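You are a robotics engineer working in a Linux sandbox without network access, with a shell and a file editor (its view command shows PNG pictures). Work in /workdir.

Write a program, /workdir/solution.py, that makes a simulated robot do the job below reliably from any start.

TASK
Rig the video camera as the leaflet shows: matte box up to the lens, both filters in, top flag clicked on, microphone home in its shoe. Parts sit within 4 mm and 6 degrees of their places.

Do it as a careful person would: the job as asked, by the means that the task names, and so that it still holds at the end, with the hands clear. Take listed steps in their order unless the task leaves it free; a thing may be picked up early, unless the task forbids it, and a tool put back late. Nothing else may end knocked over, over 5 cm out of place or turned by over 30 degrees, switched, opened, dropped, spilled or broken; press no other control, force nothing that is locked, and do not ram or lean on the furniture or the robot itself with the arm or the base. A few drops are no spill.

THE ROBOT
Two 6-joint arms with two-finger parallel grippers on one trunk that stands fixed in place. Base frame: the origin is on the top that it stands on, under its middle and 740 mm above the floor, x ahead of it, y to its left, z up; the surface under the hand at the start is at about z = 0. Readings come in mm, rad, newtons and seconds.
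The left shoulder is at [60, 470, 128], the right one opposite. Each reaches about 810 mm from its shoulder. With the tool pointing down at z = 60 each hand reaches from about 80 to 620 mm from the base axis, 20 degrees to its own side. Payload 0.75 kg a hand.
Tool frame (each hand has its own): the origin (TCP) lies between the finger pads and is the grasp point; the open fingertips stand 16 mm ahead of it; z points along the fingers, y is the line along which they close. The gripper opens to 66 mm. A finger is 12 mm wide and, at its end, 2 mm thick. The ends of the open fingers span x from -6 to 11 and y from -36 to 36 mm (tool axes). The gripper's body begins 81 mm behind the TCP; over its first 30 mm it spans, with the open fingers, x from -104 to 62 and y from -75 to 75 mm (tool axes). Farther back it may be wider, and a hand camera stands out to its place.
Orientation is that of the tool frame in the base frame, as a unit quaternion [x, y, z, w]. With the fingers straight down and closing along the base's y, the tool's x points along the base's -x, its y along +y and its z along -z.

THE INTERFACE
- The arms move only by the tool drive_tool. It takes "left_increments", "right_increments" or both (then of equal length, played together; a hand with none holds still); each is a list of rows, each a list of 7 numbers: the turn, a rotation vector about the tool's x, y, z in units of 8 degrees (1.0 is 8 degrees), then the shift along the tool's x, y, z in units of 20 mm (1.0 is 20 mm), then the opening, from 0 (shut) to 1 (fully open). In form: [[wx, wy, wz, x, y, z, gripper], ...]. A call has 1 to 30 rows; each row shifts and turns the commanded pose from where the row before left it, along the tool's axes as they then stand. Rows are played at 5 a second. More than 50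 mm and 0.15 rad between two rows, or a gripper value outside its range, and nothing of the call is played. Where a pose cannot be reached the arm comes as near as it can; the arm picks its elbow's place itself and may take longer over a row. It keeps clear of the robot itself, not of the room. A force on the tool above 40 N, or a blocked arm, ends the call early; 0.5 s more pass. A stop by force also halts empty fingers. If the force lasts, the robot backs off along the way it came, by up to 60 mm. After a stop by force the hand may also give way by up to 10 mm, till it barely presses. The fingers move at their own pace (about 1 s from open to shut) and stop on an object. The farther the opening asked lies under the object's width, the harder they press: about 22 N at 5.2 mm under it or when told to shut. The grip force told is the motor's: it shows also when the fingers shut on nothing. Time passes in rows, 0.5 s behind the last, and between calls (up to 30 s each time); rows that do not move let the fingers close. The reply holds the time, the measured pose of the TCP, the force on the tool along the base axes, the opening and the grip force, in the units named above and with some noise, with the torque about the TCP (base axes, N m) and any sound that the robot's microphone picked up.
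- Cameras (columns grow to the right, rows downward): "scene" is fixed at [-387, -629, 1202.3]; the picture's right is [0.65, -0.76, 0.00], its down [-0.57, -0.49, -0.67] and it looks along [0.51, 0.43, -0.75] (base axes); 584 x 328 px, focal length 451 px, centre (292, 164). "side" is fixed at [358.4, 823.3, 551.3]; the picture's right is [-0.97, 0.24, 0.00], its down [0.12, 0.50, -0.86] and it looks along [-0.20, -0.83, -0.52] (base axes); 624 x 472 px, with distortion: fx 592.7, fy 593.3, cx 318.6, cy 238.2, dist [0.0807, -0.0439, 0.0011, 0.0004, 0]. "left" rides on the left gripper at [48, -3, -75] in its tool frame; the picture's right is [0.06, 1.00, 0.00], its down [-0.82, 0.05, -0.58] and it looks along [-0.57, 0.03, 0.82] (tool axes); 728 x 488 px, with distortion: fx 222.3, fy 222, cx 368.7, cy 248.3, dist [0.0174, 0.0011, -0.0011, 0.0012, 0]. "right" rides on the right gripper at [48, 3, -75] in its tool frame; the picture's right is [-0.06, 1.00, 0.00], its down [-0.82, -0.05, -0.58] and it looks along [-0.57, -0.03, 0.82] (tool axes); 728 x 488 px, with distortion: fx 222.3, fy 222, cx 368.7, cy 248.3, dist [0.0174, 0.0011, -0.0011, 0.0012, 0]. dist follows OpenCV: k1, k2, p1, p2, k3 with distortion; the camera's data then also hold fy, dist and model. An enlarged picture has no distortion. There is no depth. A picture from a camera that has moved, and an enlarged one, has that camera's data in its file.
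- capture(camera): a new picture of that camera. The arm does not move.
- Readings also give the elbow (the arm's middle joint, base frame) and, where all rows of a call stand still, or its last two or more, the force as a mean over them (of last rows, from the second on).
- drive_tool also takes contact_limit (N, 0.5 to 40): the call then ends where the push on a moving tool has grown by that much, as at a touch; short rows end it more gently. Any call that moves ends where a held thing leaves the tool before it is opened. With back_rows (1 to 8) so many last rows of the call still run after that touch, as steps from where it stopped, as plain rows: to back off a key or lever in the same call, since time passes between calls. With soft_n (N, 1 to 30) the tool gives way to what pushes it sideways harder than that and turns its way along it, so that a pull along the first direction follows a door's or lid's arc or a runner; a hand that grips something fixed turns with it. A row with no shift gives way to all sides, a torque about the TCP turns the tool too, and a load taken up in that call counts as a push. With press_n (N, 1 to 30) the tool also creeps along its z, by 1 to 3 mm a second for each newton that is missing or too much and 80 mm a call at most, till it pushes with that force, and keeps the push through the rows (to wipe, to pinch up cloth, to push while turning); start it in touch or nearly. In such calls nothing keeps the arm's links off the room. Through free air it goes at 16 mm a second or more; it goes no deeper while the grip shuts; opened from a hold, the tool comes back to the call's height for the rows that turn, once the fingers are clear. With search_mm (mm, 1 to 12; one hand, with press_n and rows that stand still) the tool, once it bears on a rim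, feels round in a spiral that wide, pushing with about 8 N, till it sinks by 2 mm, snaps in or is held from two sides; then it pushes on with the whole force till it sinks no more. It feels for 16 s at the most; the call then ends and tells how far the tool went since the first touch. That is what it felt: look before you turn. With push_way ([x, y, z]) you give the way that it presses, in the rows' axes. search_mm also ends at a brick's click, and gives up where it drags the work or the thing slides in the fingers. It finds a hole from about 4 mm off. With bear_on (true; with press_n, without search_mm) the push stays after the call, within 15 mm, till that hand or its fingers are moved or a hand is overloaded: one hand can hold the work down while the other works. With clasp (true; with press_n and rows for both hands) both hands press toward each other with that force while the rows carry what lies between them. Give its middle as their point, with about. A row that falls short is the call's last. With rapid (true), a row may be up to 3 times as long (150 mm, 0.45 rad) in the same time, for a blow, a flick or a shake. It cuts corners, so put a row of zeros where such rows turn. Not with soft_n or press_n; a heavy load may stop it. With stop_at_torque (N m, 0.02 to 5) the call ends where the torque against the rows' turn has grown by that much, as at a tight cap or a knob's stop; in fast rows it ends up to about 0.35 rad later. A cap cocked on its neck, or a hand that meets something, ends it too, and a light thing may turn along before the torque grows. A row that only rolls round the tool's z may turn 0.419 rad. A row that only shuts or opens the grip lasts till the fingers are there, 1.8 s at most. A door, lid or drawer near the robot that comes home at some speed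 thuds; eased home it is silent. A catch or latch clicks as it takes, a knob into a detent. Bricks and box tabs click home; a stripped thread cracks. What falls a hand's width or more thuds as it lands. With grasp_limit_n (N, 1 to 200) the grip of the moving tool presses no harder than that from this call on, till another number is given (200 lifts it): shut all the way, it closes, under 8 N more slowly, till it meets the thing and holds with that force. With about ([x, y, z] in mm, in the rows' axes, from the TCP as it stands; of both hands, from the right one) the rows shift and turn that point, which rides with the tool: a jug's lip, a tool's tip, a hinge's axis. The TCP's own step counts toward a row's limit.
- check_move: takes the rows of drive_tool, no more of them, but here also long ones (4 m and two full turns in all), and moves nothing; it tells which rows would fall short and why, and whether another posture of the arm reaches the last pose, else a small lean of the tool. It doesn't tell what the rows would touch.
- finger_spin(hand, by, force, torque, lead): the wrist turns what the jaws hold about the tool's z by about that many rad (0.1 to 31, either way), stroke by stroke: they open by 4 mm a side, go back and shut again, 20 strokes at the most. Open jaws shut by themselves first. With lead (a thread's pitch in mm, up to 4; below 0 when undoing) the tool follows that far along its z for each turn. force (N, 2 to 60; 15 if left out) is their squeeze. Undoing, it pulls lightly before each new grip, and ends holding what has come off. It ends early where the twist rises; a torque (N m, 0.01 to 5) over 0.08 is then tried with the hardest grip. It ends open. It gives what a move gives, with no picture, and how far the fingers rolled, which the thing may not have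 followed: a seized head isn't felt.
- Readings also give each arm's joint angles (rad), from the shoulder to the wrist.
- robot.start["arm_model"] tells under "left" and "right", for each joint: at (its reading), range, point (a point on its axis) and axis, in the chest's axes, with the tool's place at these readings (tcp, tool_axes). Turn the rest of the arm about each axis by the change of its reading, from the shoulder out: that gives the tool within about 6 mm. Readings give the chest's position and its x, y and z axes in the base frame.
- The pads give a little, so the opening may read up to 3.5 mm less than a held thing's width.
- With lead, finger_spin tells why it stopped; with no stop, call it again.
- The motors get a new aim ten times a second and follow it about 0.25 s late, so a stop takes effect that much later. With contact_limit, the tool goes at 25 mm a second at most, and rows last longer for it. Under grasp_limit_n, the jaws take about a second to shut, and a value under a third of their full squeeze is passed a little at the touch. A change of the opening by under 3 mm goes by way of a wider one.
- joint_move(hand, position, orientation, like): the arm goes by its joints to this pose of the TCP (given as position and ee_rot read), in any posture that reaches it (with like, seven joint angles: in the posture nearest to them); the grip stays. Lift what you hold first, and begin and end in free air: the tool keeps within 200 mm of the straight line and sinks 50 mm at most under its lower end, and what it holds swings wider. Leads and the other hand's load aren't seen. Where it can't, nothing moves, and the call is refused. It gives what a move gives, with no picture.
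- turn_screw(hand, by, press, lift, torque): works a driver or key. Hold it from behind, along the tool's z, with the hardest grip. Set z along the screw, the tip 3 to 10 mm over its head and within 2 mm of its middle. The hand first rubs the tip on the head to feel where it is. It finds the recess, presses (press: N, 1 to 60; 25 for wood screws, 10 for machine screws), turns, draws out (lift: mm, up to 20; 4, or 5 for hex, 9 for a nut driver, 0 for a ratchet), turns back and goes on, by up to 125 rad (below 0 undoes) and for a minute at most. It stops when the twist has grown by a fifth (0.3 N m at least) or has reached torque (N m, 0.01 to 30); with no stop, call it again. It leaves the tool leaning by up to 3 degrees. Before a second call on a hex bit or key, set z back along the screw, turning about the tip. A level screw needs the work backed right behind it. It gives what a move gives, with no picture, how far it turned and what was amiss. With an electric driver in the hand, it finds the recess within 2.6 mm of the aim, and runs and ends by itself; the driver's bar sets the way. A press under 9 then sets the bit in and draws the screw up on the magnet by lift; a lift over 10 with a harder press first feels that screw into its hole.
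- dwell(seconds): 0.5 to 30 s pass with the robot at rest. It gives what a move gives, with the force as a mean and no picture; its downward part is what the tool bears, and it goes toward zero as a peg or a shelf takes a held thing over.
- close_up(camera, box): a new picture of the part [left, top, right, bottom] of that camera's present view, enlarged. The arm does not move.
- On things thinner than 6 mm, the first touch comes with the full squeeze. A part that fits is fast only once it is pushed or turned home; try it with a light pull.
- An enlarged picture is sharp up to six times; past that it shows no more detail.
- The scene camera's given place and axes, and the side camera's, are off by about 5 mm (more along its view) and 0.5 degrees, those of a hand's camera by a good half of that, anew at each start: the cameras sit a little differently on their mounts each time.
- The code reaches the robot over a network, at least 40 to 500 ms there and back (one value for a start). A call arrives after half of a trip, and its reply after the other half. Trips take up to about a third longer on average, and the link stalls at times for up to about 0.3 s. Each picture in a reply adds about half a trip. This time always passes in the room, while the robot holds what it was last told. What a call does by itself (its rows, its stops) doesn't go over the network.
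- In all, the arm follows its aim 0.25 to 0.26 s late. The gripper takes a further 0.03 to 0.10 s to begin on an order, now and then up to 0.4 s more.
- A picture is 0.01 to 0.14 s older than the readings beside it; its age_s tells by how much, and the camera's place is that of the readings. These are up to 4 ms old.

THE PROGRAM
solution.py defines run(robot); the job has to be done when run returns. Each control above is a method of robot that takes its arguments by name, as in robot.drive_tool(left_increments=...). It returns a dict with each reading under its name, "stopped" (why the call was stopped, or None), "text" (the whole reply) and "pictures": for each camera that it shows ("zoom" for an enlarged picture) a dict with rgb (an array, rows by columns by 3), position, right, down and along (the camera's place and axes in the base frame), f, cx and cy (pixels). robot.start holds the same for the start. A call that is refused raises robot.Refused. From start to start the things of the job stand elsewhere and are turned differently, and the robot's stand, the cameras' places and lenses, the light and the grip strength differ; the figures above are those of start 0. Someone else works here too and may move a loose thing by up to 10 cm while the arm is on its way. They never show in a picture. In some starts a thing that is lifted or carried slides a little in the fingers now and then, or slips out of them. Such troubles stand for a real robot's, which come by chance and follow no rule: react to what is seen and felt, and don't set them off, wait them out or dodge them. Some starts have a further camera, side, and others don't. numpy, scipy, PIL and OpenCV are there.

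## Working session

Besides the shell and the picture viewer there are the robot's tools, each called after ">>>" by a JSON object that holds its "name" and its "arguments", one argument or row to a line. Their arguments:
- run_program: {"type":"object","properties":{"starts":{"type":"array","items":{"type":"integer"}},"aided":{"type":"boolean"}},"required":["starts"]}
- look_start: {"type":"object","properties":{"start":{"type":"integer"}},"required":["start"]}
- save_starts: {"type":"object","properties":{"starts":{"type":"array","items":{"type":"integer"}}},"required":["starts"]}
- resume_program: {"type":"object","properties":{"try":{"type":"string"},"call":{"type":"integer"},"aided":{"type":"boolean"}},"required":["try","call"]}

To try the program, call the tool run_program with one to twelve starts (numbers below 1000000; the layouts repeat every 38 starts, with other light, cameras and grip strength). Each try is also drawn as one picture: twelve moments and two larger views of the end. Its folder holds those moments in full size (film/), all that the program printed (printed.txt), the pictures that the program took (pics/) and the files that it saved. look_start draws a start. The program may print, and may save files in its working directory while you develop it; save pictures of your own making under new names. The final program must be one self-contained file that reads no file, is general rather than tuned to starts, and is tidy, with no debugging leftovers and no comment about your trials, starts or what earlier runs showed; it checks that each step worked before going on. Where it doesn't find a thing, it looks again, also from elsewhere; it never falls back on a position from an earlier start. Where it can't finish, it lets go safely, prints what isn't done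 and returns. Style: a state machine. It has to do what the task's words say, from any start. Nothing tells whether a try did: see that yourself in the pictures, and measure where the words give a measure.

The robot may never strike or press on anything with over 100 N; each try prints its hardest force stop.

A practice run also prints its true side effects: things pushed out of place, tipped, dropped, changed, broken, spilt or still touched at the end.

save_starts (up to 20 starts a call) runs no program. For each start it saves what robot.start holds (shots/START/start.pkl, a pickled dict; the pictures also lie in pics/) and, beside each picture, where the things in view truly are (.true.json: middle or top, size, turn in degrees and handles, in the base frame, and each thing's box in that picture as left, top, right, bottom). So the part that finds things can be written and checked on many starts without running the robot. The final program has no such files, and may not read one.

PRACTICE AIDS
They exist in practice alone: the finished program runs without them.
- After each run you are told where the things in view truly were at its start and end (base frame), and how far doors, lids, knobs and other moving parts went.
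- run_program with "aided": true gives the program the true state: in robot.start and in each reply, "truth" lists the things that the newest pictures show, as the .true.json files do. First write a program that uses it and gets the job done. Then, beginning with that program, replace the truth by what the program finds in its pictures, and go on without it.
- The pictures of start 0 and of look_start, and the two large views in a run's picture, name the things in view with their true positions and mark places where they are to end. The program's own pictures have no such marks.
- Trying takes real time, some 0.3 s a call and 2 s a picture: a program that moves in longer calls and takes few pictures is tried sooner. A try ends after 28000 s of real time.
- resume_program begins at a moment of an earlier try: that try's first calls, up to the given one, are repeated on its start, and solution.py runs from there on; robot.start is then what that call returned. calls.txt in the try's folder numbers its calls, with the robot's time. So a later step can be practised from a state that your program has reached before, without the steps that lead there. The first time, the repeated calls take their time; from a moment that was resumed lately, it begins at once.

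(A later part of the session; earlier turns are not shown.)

View /workdir/view/a.png

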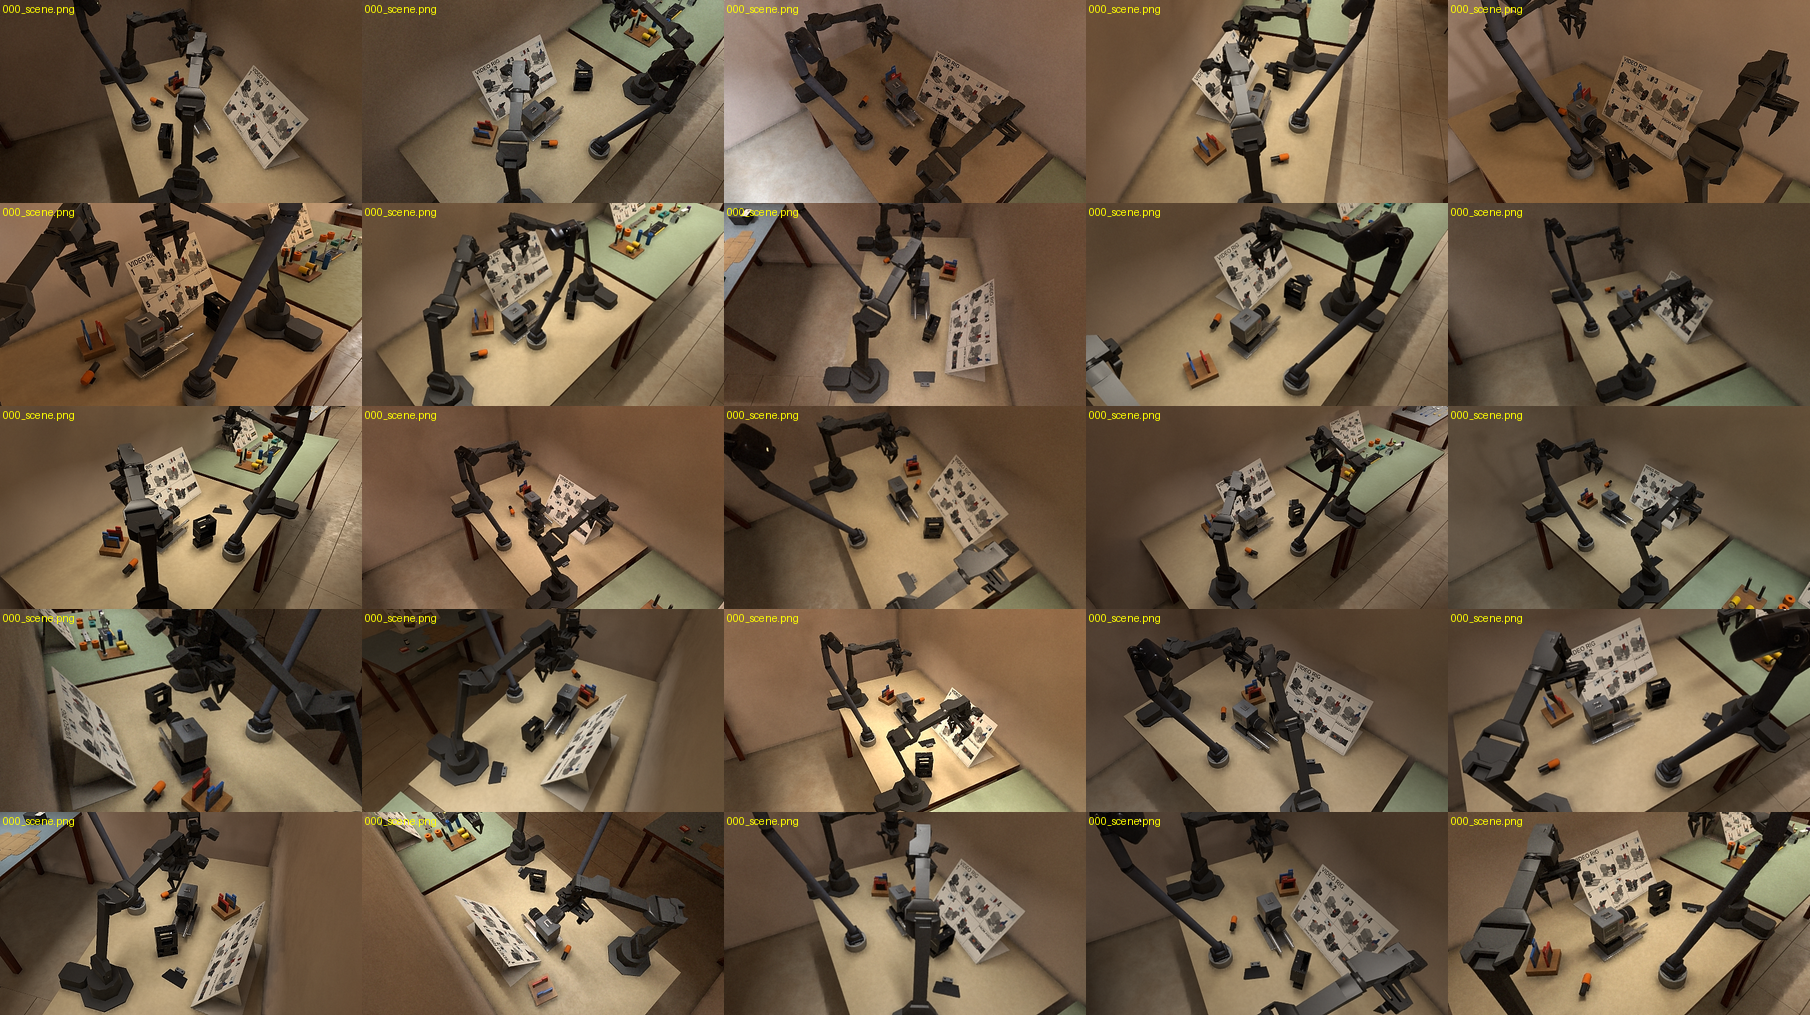

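```bash
cd /workdir; ls; wc -l src/*.py tools/*.py exp/*.py; cat src/a_geom.py src/b_shape.py
```

```text
exp
pics
runs
shots
solution.py
src
start0
tools
view
   83 src/a_geom.py
  151 src/b_shape.py
  133 src/c_models.py
  131 src/d_image.py
  133 src/e_arm.py
  235 src/f_world.py
   47 tools/finger.py
  109 tools/fitdims.py
   21 tools/ident.py
   21 tools/ident2.py
   22 tools/kin.py
   32 tools/kin2.py
   18 tools/mont.py
   22 tools/ortho.py
   76 tools/pm.py
    9 tools/show1.py
   13 tools/table.py
   69 exp/base0.py
   57 exp/collect1.py
   31 exp/ident.py
 1413 total
import functools
import itertools

import cv2
import numpy as np
from scipy.spatial import ConvexHull
from scipy.spatial.distance import cdist
from scipy.spatial.transform import Rotation

# ---------------------------------------------------------------- geometry

X, Y, Z = np.eye(3)
DEG = np.pi / 180


def rot(v):
    return cv2.Rodrigues(np.asarray(v, float))[0]


def rotvec(R):
    return Rotation.from_matrix(R[:3, :3]).as_rotvec()


def pose(R=None, p=(0, 0, 0)):
    T = np.eye(4)
    if R is not None:
        T[:3, :3] = R
    T[:3, 3] = p
    return T


def shift(x=0.0, y=0.0, z=0.0):
    return pose(None, (x, y, z))


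def turn(v):
    return pose(rot(v))


def inv(T):
    return pose(T[:3, :3].T, -T[:3, :3].T @ T[:3, 3])


def apply(T, P):
    return np.asarray(P, float) @ T[:3, :3].T + T[:3, 3]


def norm(v):
    return np.linalg.norm(v, axis=-1)


def unit(v):
    v = np.asarray(v, float)
    return v / np.maximum(norm(v), 1e-12)[..., None]


def nudge(d):
    """The pose of a shift and a rotation vector, given as six numbers."""
    return pose(rot(d[3:]), d[:3])


def offset(T):
    return np.r_[T[:3, 3], rotvec(T)]


def adjoint(T):
    """Carries a small motion from the axes of T to those that T is given in."""
    R = T[:3, :3]
    A = np.zeros((6, 6))
    A[:3, :3] = A[3:, 3:] = R
    A[:3, 3:] = np.cross(T[:3, 3], R.T).T
    return A


def corners(*spans):
    return np.array(list(itertools.product(*spans)), float)


def spread6(mm, degrees):
    """Six standard deviations: three of place and three of turn."""
    return np.r_[np.broadcast_to(mm, 3), np.broadcast_to(degrees, 3) * DEG]


# ------------------------------------------------------------------ shapes

class Shape:
    """A rigid thing: convex solids that hide what lies behind them, and points along its edges."""

    STEP = 1.43

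    def __init__(self):
        self.planes, self.hulls, self.paints, self.rows = [], [], [], []

    def solid(self, normals, points, paint):
        normals, points = np.array(normals, float), np.array(points, float)
        self.planes.append(np.c_[normals, (points @ normals.T).max(0)])
        self.hulls.append(points)
        self.paints.append(paint)

    def hull(self, points, paint='black'):
        self.solid(np.unique(ConvexHull(points).equations[:, :3].round(3), axis=0), points, paint)

    def mark(self, at, along, out, spread, radius, weight, owner):
        """Edge points: the surface curves round `at` with `radius`, its normals within acos(spread) of `out`."""
        rows = np.empty((len(at), 14))
        rows[:, 0:3], rows[:, 3:6], rows[:, 6:9] = at, along, out
        rows[:, 9:] = spread, radius, weight, owner, len(self.rows)
        self.rows.append(rows)

    def line(self, a, b, out, spread=2.0, radius=0.0, weight=1.0, owner=-1):
        a, b = np.array(a, float), np.array(b, float)
        n = max(1, int((norm(b - a) - 1.1) / self.STEP))
        s = (np.arange(n)[:, None] + 1.0) / (n + 1)
        self.mark(a + s * (b - a), unit(b - a), out, spread, radius, weight, owner)

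    def outline(self, points, out, weight=1.0):
        for a, b in zip(points, np.roll(points, -1, 0)):
            self.line(a, b, out, weight=weight)

    def ring(self, centre, axis, radius, lean=0.0, spread=2.0, weight=1.0, owner=-1):
        """A circle; the surface's normal there leans outward from the axis by `lean`."""
        e = spokes(axis, max(10, int(2 * np.pi * radius / self.STEP)))
        out = np.cos(lean) * axis + np.sin(lean) * e
        self.mark(np.array(centre) + radius * e, np.cross(axis, e), out, spread, 0.0, weight, owner)

    def block(self, xs, ys, zs, paint, bevel=0.0, weight=1.0):
        spans = np.sort([xs, ys, zs], 1).astype(float)
        self.solid([X, -X, Y, -Y, Z, -Z], corners(*spans), paint)
        core = spans + [bevel, -bevel]
        for k, i, j in itertools.product(range(3), (0, 1), (0, 1)):
            u, v = (k + 1) % 3, (k + 2) % 3
            ends, out = np.empty((2, 3)), np.zeros(3)
            ends[:, k], ends[:, u], ends[:, v] = core[k], core[u, i], core[v, j]
            out[u], out[v] = 2 * i - 1, 2 * j - 1
            self.line(*ends, unit(out), 0.707, bevel, weight, len(self.planes) - 1)

    def turned(self, origin, axis, profile, paint, weight=1.0):
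        """A convex turned part; the profile lists (place along the axis, radius)."""
        origin, e = np.array(origin, float), spokes(axis, 12)
        self.solid([*e, axis, -axis], np.vstack([origin + s * axis + r * e for s, r in profile]), paint)
        owner, leans = len(self.planes) - 1, [np.pi]
        for (s0, r0), (s1, r1) in zip(profile, profile[1:]):
            leans.append(np.arctan2(s1 - s0, r0 - r1))
            for side in (1, -1) if r0 == r1 else ():
                self.line(origin + s0 * axis, origin + s1 * axis, side * e[0], -1.0, r0, weight, owner)
        for (s, r), a, b in zip(profile, leans, leans[1:] + [0.0]):
            self.ring(origin + s * axis, axis, r, (a + b) / 2, np.cos((a - b) / 2), weight, owner)

    def plate(self, polygon, zs, paint):
        """A convex polygon, counter-clockwise, drawn out along z."""
        a = np.c_[polygon, np.zeros(len(polygon))]
        b = np.roll(a, -1, 0)
        outs = unit(np.cross(b - a, Z))
        self.solid([*outs, Z, -Z], [*(a + zs[0] * Z), *(a + zs[1] * Z)], paint)
        for p, q, out in zip(a, b, outs):
            for z, side in zip(zs, (-Z, Z)):
                self.line(p + z * Z, q + z * Z, unit(out + side), 0.707, 0.0, 1.0, len(self.planes) - 1)

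    def done(self):
        """Stacks the solids and drops edges where two of them meet flush."""
        self.first = np.cumsum([0] + [len(p) for p in self.planes[:-1]])
        self.planes = np.vstack(self.planes)
        self.points = np.vstack(self.hulls)
        self.low, self.high = self.points.min(0), self.points.max(0)
        self.middle = (self.low + self.high) / 2
        self.reach = norm(self.points - self.middle).max()
        rows = np.vstack(self.rows) if self.rows else np.zeros((0, 14))
        out, side = rows[:, 6:9], np.cross(rows[:, 3:6], rows[:, 6:9])
        apex = rows[:, :3] + 1.414 * rows[:, 10:11] * out
        filled = sum((self.depth(apex + 0.4 * d) > 0).astype(int) for d in (out, side, -side))
        square = abs(rows[:, 9] - 0.707) < 0.01
        rows[square & (filled == 2), 9] = 1.5
        self.rows = rows[(~square | (filled == 0) | (filled == 2)) & (rows[:, 11] > 0)]
        return self

    def skin(self):
        """Points spread over the solids, for judging clearance."""
        share = np.linspace(0, 1, 9)[:, None, None, None]
        P = np.vstack([(share * h[:, None] + (1 - share) * h).reshape(-1, 3) for h in self.hulls])
        P = P[np.argsort(-norm(P - self.middle))]
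        return P[np.unique(np.floor(P / (6 + 0.13 * self.reach)), axis=0, return_index=True)[1]]

    def depth(self, P):
        """About how deep the points lie inside (negative outside)."""
        d = self.planes[:, 3] - P @ self.planes[:, :3].T
        return np.minimum.reduceat(d, self.first, 1).max(1)

    def entry(self, eye, P, grow):
        """For each point and solid, where on the way from the eye to the point the solid begins (inf: missed)."""
        den = (P - eye) @ self.planes[:, :3].T
        den[abs(den) < 1e-9] = 1e-9
        t = (self.planes[:, 3] + grow - self.planes[:, :3] @ eye) / den
        enter = np.maximum.reduceat(np.where(den < 0, t, -np.inf), self.first, 1)
        leave = np.minimum.reduceat(np.where(den > 0, t, np.inf), self.first, 1)
        return np.where((enter < leave) & (enter > 0), enter, np.inf)

    def hides(self, eye, P, grow):
        ray = P - eye
        nearest = np.clip(ray @ (self.middle - eye) / (ray * ray).sum(1), 0, 1)
        hidden = norm(eye + nearest[:, None] * ray - self.middle) < self.reach + 2 * grow
        if hidden.any():
            hidden[hidden] = (self.entry(eye, P[hidden], grow) < 1).any(1)
        return hidden

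    def contour(self, eye):
        """Where each edge point appears from the eye, whether it is on a silhouette, and whether it faces the eye."""
        at, along, out = self.rows[:, :3], self.rows[:, 3:6], self.rows[:, 6:9]
        spread, radius = self.rows[:, 9], self.rows[:, 10]
        back = eye - at
        back -= along * (back * along).sum(1)[:, None]
        lean = np.minimum(radius / np.maximum(norm(back), 1e-6), 0.9)[:, None]
        back = unit(back)
        n = np.cross(along, back)
        n *= np.where((n * out).sum(1) < 0, -1, 1)[:, None]
        n = n * np.sqrt(1 - lean ** 2) + back * lean
        rim = (n * out).sum(1) >= spread
        front = (unit(eye - at) * out).sum(1) > np.where(spread > 1.8, 0.15, np.where(spread > 1, -0.6, 0.0))
        return at + radius[:, None] * np.where(rim[:, None], n, out), rim, rim | (front & (radius < 2) & (abs(spread - 0.97) > 0.035))

    def unhidden(self, eye, k, P):
        """Which of the edge points k, lying at P, no other solid of the shape hides."""
        hit = self.entry(eye, P, -0.12) < 1
        owner = self.rows[k, 12].astype(int)
        hit[np.flatnonzero(owner >= 0), owner[owner >= 0]] = False
        return ~hit.any(1)


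def spokes(axis, n):
    u = unit(np.cross(axis, Y if abs(axis[1]) < 0.9 else X))
    a = 2 * np.pi * np.arange(n)[:, None] / n
    return np.cos(a) * u + np.sin(a) * np.cross(axis, u)
```

```bash
cd /workdir; cat src/c_models.py src/d_image.py
```

```text
# ------------------------------------------------------------------ models
# Each thing's x points the way the lens does, and its origin lies under its middle.

def rig_shape():
    s = Shape()
    s.block((-126.3, 79.3), (-55, 55), (1.5, 12.2), 'steel', 1.2, 0.6)
    s.block((-101.7, -21.2), (-45.5, 45.5), (12.2, 55.2), 'black', 3.5)
    s.block((-85.8, -36.6), (-28, 28), (55.2, 78.8), 'steel', 1.0, 0.3)
    s.block((-111.4, -11.2), (-40, 40), (78.8, 167.3), 'grey', 4.8)
    s.turned((0, 0, 122.1), X, [(-11.2, 29.3), (57.3, 29.3), (58.5, 27)], 'black')
    s.ring((58.5, 0, 122.1), X, 23.1)
    s.ring((-26.2, -40, 146.2), -Y, 7)
    s.outline([(-103.6, -40, 112.3), (-43.2, -40, 112.3), (-43.2, -40, 154.8), (-103.6, -40, 154.8)], -Y)
    for side in (-1, 1):
        s.turned((0, 30 * side, 36.5), X, [(-21.2, 7.5), (122.2, 7.5), (124.2, 6)], 'steel')
        s.block((-78.4, -48.4), (10.5 * side, 13.35 * side), (167.3, 171.4), 'steel', 0.4)
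        s.block((-76.4, -48.4), (7 * side, 13.35 * side), (171.4, 174.3), 'steel', 0.4)
    s.block((-48.4, -44.4), (-13.35, 13.35), (167.3, 174.3), 'steel', 0.4)
    return s.done()


def box_shape():
    s = Shape()
    wide, slot, low, top = 45.85, 37.45, 54.5, 141.8
    s.block((-27.8, 11.8), (-wide, wide), (0, 31.65), 'black')
    s.block((-25.8, -0.6), (-15.6, 15.6), (31.65, low), 'black', 0.6)
    for side in (-1, 1):
        s.ring((-27.8, 30 * side, 15.75), -X, 7.7, weight=2)
        s.ring((11.8, 30 * side, 15.75), X, 7.7, weight=2)
        s.block((-27.9, 1.3), (slot * side, wide * side), (low, top), 'black', 0.6)
        s.block((1.3, 27.9), (42.75 * side, wide * side), (low, top), 'black', 0.6)
        s.block((-15.4, -11.05), (30.1 * side, slot * side), (60.6, 135.5), 'black', 0.6, 0.5)
        s.turned((17, 12 * side, 0), Z, [(top, 2.9), (148.8, 2.9), (149.9, 1.9)], 'steel')
    for xs in ((-27.9, -24.1), (-2.1, 1.3)):
        s.block(xs, (-slot, slot), (125.9, top), 'black', 0.6)
        s.block(xs, (-slot, slot), (60.6, 75.75), 'black', 0.6)
        for side in (-1, 1):
            s.block(xs, (25 * side, slot * side), (75.75, 125.9), 'black', 0.6)
    s.block((-27.9, 1.3), (-slot, slot), (low, 60.6), 'black', 0.6)
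    s.block((1.3, 27.9), (-42.75, 42.75), (low, 57.6), 'black', 0.6)
    s.block((1.3, 27.9), (-42.75, 42.75), (136.3, top), 'black', 0.6)
    return s.done()


def filter_shape(colour, side):
    s = Shape()
    s.block((-4, 4), (-37, 37), (0, 14), colour, 1.3)
    s.block((-4, 4), (-37, 37), (67.8, 82), colour, 1.3)
    s.block((-4, 4), (-37, -28), (14, 67.8), colour, 1.3)
    s.block((-4, 4), (28, 37), (14, 67.8), colour, 1.3)
    s.block((-1, 1), (-28, 28), (14, 67.8), 'glass', weight=0)
    s.block((-4, 4), (8.1 * side, 34 * side), (82, 106), colour, 1.9)
    return s.done()


def stand_shape():
    s = Shape()
    s.block((-55, 55), (-52, 52), (0, 29.7), 'wood')
    for x in (-24, 24):
        s.outline([(x - 5, -38.1, 29.7), (x + 5, -38.1, 29.7), (x + 5, 38.1, 29.7), (x - 5, 38.1, 29.7)], Z)
    return s.done()


def flag_shape():
    s = Shape()
    s.block((-35.6, -17.65), (-20.9, 20.9), (0, 15.65), 'grey')
    half = [(-17.65, 46), (28.2, 54.6), (31.8, 54), (34.4, 51.7), (35.3, 48.6)]
    s.plate([(x, -y) for x, y in half] + half[::-1], (0, 1.6), 'grey')
    for y in (-12, 12):
        s.outline([(-30.05, y - 3.42, 15.65), (-23.2, y - 3.42, 15.65),
                   (-23.2, y + 3.42, 15.65), (-30.05, y + 3.42, 15.65)], Z, 2)
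    return s.done()


def mic_shape():
    s = Shape()
    s.block((-6.6, 17.3), (-9.8, 9.8), (0, 3.5), 'black', 0.4)
    s.block((-2.6, 13.1), (-5.85, 5.85), (3.5, 22), 'black', 0.4)
    s.turned((0, 0, 30.3), X, [(-40.7, 10.2), (-39.4, 11.55), (0.3, 11.55)], 'black')
    s.turned((0, 0, 30.3), X, [(0.3, 11.8), (3.1, 14), (34.6, 14), (41, 10.75)], 'orange')
    return s.done()


def leaflet_shape():
    s = Shape()
    face = np.array([(-210, -96, 2), (210, -96, 2), (210, 45, 264), (-210, 45, 264)])
    out = unit(np.cross(face[1] - face[0], face[2] - face[1]))
    s.hull([*face, *(face - 3 * out)], 'paper')
    s.outline(face, out, 2)
    return s.done()


@functools.lru_cache(None)
def hand_shape(gap):
    """The gripper in its tool frame; its edges are those of the fingers that its own camera sees."""
    s = Shape()
    tip = [(-1.35, 0, 15), (8.25, 0, 15), (-1.35, 2.5, 15), (8.25, 2.5, 15)]
    knuckle = [(-22.7, 5.8, -45), (20.7, 5.8, -45), (-22.7, 27.5, -45), (20.7, 27.5, -45)]
    for side in (-1, 1):
        def placed(points):
            return (np.array(points) + [0, gap / 2, 0]) * [1, side, 1]
        s.hull(placed(tip + knuckle))
        s.hull(placed([*knuckle, *corners((-26, 26), (6, 40), (-42, -84))]))
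        for a, b in (((-1.35, 0, 15), (-22.7, 5.8, -45)), ((8.25, 0, 14.9), (-1.35, 0, 15)),
                     ((8.25, 2.55, 14.9), (15.5, 17.1, -20)), ((4.1, 2.6, -12), (7.85, 4.35, -30))):
            s.line(*placed([a, b]), unit([1, -0.5 * side, -1]), weight=2)
    for spans in (((-30, 25), (-75, 75), (-118, -84)), ((-38, 30), (-38, 38), (-225, -118)),
                  ((-114, -38), (-26, 26), (-165, -98)), ((25, 66), (-16, 16), (-105, -86))):
        s.hull(corners(*spans))
    return s.done()


def post_shape(radius, low, high):
    s = Shape()
    s.turned((0, 0, 0), Z, [(low, radius), (high, radius)], 'black', 0)
    return s.done()


SHAPES = {'rig': rig_shape(), 'box': box_shape(), 'stand': stand_shape(), 'flag': flag_shape(), 'mic': mic_shape(),
          'red': filter_shape('red', -1), 'blue': filter_shape('blue', 1), 'leaflet': leaflet_shape()}
LIMB, PEDESTAL, TRUNK = post_shape(48, -35, 335), post_shape(90, -128, 0), post_shape(27, 0, 900)

# Where each part belongs: on what, and where in the frame of that.
PLACES = {'box': ('rig', shift(86.4, 0, 20.75)),
          'red': ('box', shift(-19.75, 0, 60.3)),
          'blue': ('box', shift(-6.6, 0, 60.3)),
          'flag': ('box', shift(43.6, 0, 142)),
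          'mic': ('rig', shift(-65.8, 0, 167.4))}
IN_STAND = {'red': shift(24, 0, 8), 'blue': shift(-24, 0, 8)}
TITLES = {'rig': 'video camera', 'box': 'matte box', 'red': 'red filter', 'blue': 'blue filter', 'flag': 'top flag',
          'mic': 'microphone', 'stand': 'filter stand', 'leaflet': 'leaflet'}


# ---------------------------------------------------------------- pictures

class Picture:
    """A picture with its lens model and edge finding."""

    BINS = 12

    def __init__(self, data):
        self.rgb = np.asarray(data['rgb'], np.float32)
        self.height, self.width = self.rgb.shape[:2]
        self.f = np.array([data['f'], data.get('fy', data['f'])], float)
        self.centre = np.array([data['cx'], data['cy']], float) - 0.5
        self.dist = np.array(data.get('dist', np.zeros(5)), float)
        self.tone = 60 * np.log(self.rgb + 40)
        self.cache = {}

    def bend(self, xy):
        k1, k2, p1, p2, k3 = self.dist
        x, y = xy[..., 0], xy[..., 1]
        r2 = np.minimum(x * x + y * y, 4.5)
        radial = 1 + r2 * (k1 + r2 * (k2 + r2 * k3))
        return np.stack([x * radial + 2 * p1 * x * y + p2 * (r2 + 2 * x * x),
                         y * radial + 2 * p2 * x * y + p1 * (r2 + 2 * y * y)], -1)

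    def project(self, P):
        xy = np.clip(P[..., :2] / np.maximum(P[..., 2:], 1e-3), -50, 50)
        return (self.bend(xy) if self.dist.any() else xy) * self.f + self.centre

    def rays(self, uv):
        seen = (np.asarray(uv, float) - self.centre) / self.f
        xy = seen.copy()
        for _ in range(6):
            xy += seen - self.bend(xy)
        return np.concatenate([xy, np.ones_like(xy[..., :1])], -1)

    def inside(self, uv, margin=3):
        return ((uv >= margin) & (uv <= [self.width - 1 - margin, self.height - 1 - margin])).all(-1)

    def edge_maps(self, slack):
        """For each direction, how near (on the scale of slack pixels) each place is to an edge that runs that way."""
        cell = 1 if slack < 3 else 2
        if ('ridges', cell) not in self.cache:
            self.cache['ridges', cell] = self.ridges(cell)
        if slack not in self.cache:
            strength, angle = self.cache['ridges', cell]
            maps = np.zeros((self.BINS,) + strength.shape, np.float32)
            for k in range(self.BINS):
                runs = abs((angle - np.pi * k / self.BINS + np.pi / 2) % np.pi - np.pi / 2) < 0.3
                for level in (1.0, 2.5):
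                    far = cv2.distanceTransform(np.uint8(~(runs & (strength > level))), cv2.DIST_L2, 3)
                    maps[k] += 0.5 * np.exp(-0.5 * np.minimum(far * (cell / slack), 9) ** 2)
                maps[k] -= 0.7 * cv2.blur(maps[k], (int(12 * slack / cell) | 1,) * 2)
            maps[:, [0, -1]] = maps[:, :, [0, -1]] = 0.1
            self.cache[slack] = maps
        return self.cache[slack], cell

    def ridges(self, cell):
        tone = cv2.GaussianBlur(self.tone, (0, 0), 0.5 + 0.5 * cell)[::cell, ::cell]
        gx, gy = (cv2.Scharr(tone, cv2.CV_32F, *d) / 32 for d in ((1, 0), (0, 1)))
        xx, yy, xy = (gx * gx).sum(2), (gy * gy).sum(2), (gx * gy).sum(2)
        size, angle = np.sqrt(xx + yy), 0.5 * np.arctan2(2 * xy, xx - yy)
        v, u = np.indices(size.shape, np.float32)
        crest = np.ones(size.shape, bool)
        for side in (1, -1):
            crest &= size >= cv2.remap(size, u + side * np.cos(angle), v + side * np.sin(angle), cv2.INTER_LINEAR)
        floor = cv2.medianBlur(np.uint8(np.minimum(size * 40, 255)), 21) / np.float32(40)
        return crest * size / (0.7 + 2.2 * np.minimum(floor, 1.5)), angle

    def closeness(self, uv, normal, slack):
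        """Edge support for points uv (..., n, 2) whose edges have the given normals."""
        maps, cell = self.edge_maps(slack)
        k = np.rint(np.arctan2(normal[..., 1], normal[..., 0]) * self.BINS / np.pi).astype(int) % self.BINS
        u = np.clip(uv[..., 0] / cell + 0.5, 0, maps.shape[2] - 1).astype(int)
        v = np.clip(uv[..., 1] / cell + 0.5, 0, maps.shape[1] - 1).astype(int)
        return maps[k, v, u]

    def crossings(self, uv, normal, reach):
        """The three clearest edges across each point's normal: their distances in pixels and their clearness, 0 to 1."""
        steps = np.arange(-reach - 4, reach + 5)
        tangent = normal[:, ::-1] * [1, -1]
        profile = 0
        for aside in (-2.4, -1.2, 0, 1.2, 2.4):
            at = np.float32((uv + aside * tangent)[:, None] + steps[:, None] * normal[:, None])
            profile = profile + cv2.remap(self.tone, at, None, cv2.INTER_LINEAR, borderMode=cv2.BORDER_REPLICATE) / 5
        slope = norm(2 * (profile[:, 3:-1] - profile[:, 1:-3]) + profile[:, 4:] - profile[:, :-4]) / 8
        left, mid, right = slope[:, :-2], slope[:, 1:-1], slope[:, 2:]
        noise = 0.45 + 1.8 * np.minimum(np.percentile(slope, 30, axis=1, keepdims=True), 0.8)
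        size = np.where((mid >= left) & (mid > right) & (mid > noise), mid, 0)
        where = steps[3:-3] + 0.5 * (right - left) / np.maximum(2 * mid - left - right, 1e-6)
        best = np.argsort(-size, 1)[:, :3]
        size, where = np.take_along_axis(size, best, 1), np.take_along_axis(where, best, 1)
        clear = np.clip((size / noise - 1) / 1.5, 0, 1) * np.sqrt(size / np.maximum(size[:, :1], 1e-6))
        return np.where(size > 0, where, 0), clear


class Sight:
    """The edge points of a shape as one picture should show them, with how they move as the shape does."""

    def __init__(self, picture, shape, T, blockers=(), most=600, spacing=3.5):
        eye = inv(T)[:3, 3]
        P, rim, facing = shape.contour(eye)
        k, P, rim = np.flatnonzero(facing), P[facing], rim[facing]
        C = apply(T, P)
        uv = picture.project(C)
        run = picture.project(C + 0.1 * shape.rows[k, 3:6] @ T[:3, :3].T) - uv
        lot = (k * 0.618034) % 1 / np.clip(norm(run) * 10 * shape.STEP / spacing, 1e-6, 1.0)
        in_frame = picture.inside(uv) & (C[:, 2] > 20)
        keep = in_frame & (lot < 1)
        keep &= lot < 2.5 * most / max(keep.sum(), 1)
        keep[keep] = shape.unhidden(eye, k[keep], P[keep])
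        open_to_view = keep.sum()
        for other, B, grow in blockers:
            keep[keep] = ~other.hides(inv(B)[:3, 3], apply(inv(B), C[keep] - (0.5 + grow) * unit(C[keep])), grow)
        self.share = keep.sum() / max(open_to_view, 1) * in_frame.sum() / max(len(k), 1)
        if keep.sum() > most:
            keep &= lot < np.sort(lot[keep])[most]
        self.index, self.points, self.rim, self.uv = k[keep], P[keep], rim[keep], uv[keep]
        self.normal = unit(run[keep])[:, ::-1] * [1, -1]
        self.scale = picture.f[0] / C[keep, 2]
        self.weight = shape.rows[self.index, 11] * np.where(self.rim, 1.0, 0.5)
        self.blur = np.where(self.rim, 0.08, 0.1 + 0.5 * shape.rows[self.index, 10]) * self.scale
        edge = shape.rows[self.index, 13].astype(int)
        self.precision = self.weight / (0.3 + 0.5 * np.bincount(edge)[edge] * (0.04 + self.blur ** 2))
        slide = np.stack([picture.project(C[keep] + 0.01 * T[:3, i]) - self.uv for i in range(3)], -1) * 100
        self.flow = np.concatenate([slide, np.cross(self.points[:, None], slide)], -1)
        self.across = np.einsum('ni,nij->nj', self.normal, self.flow)

    def __len__(self):
        return len(self.uv)
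```

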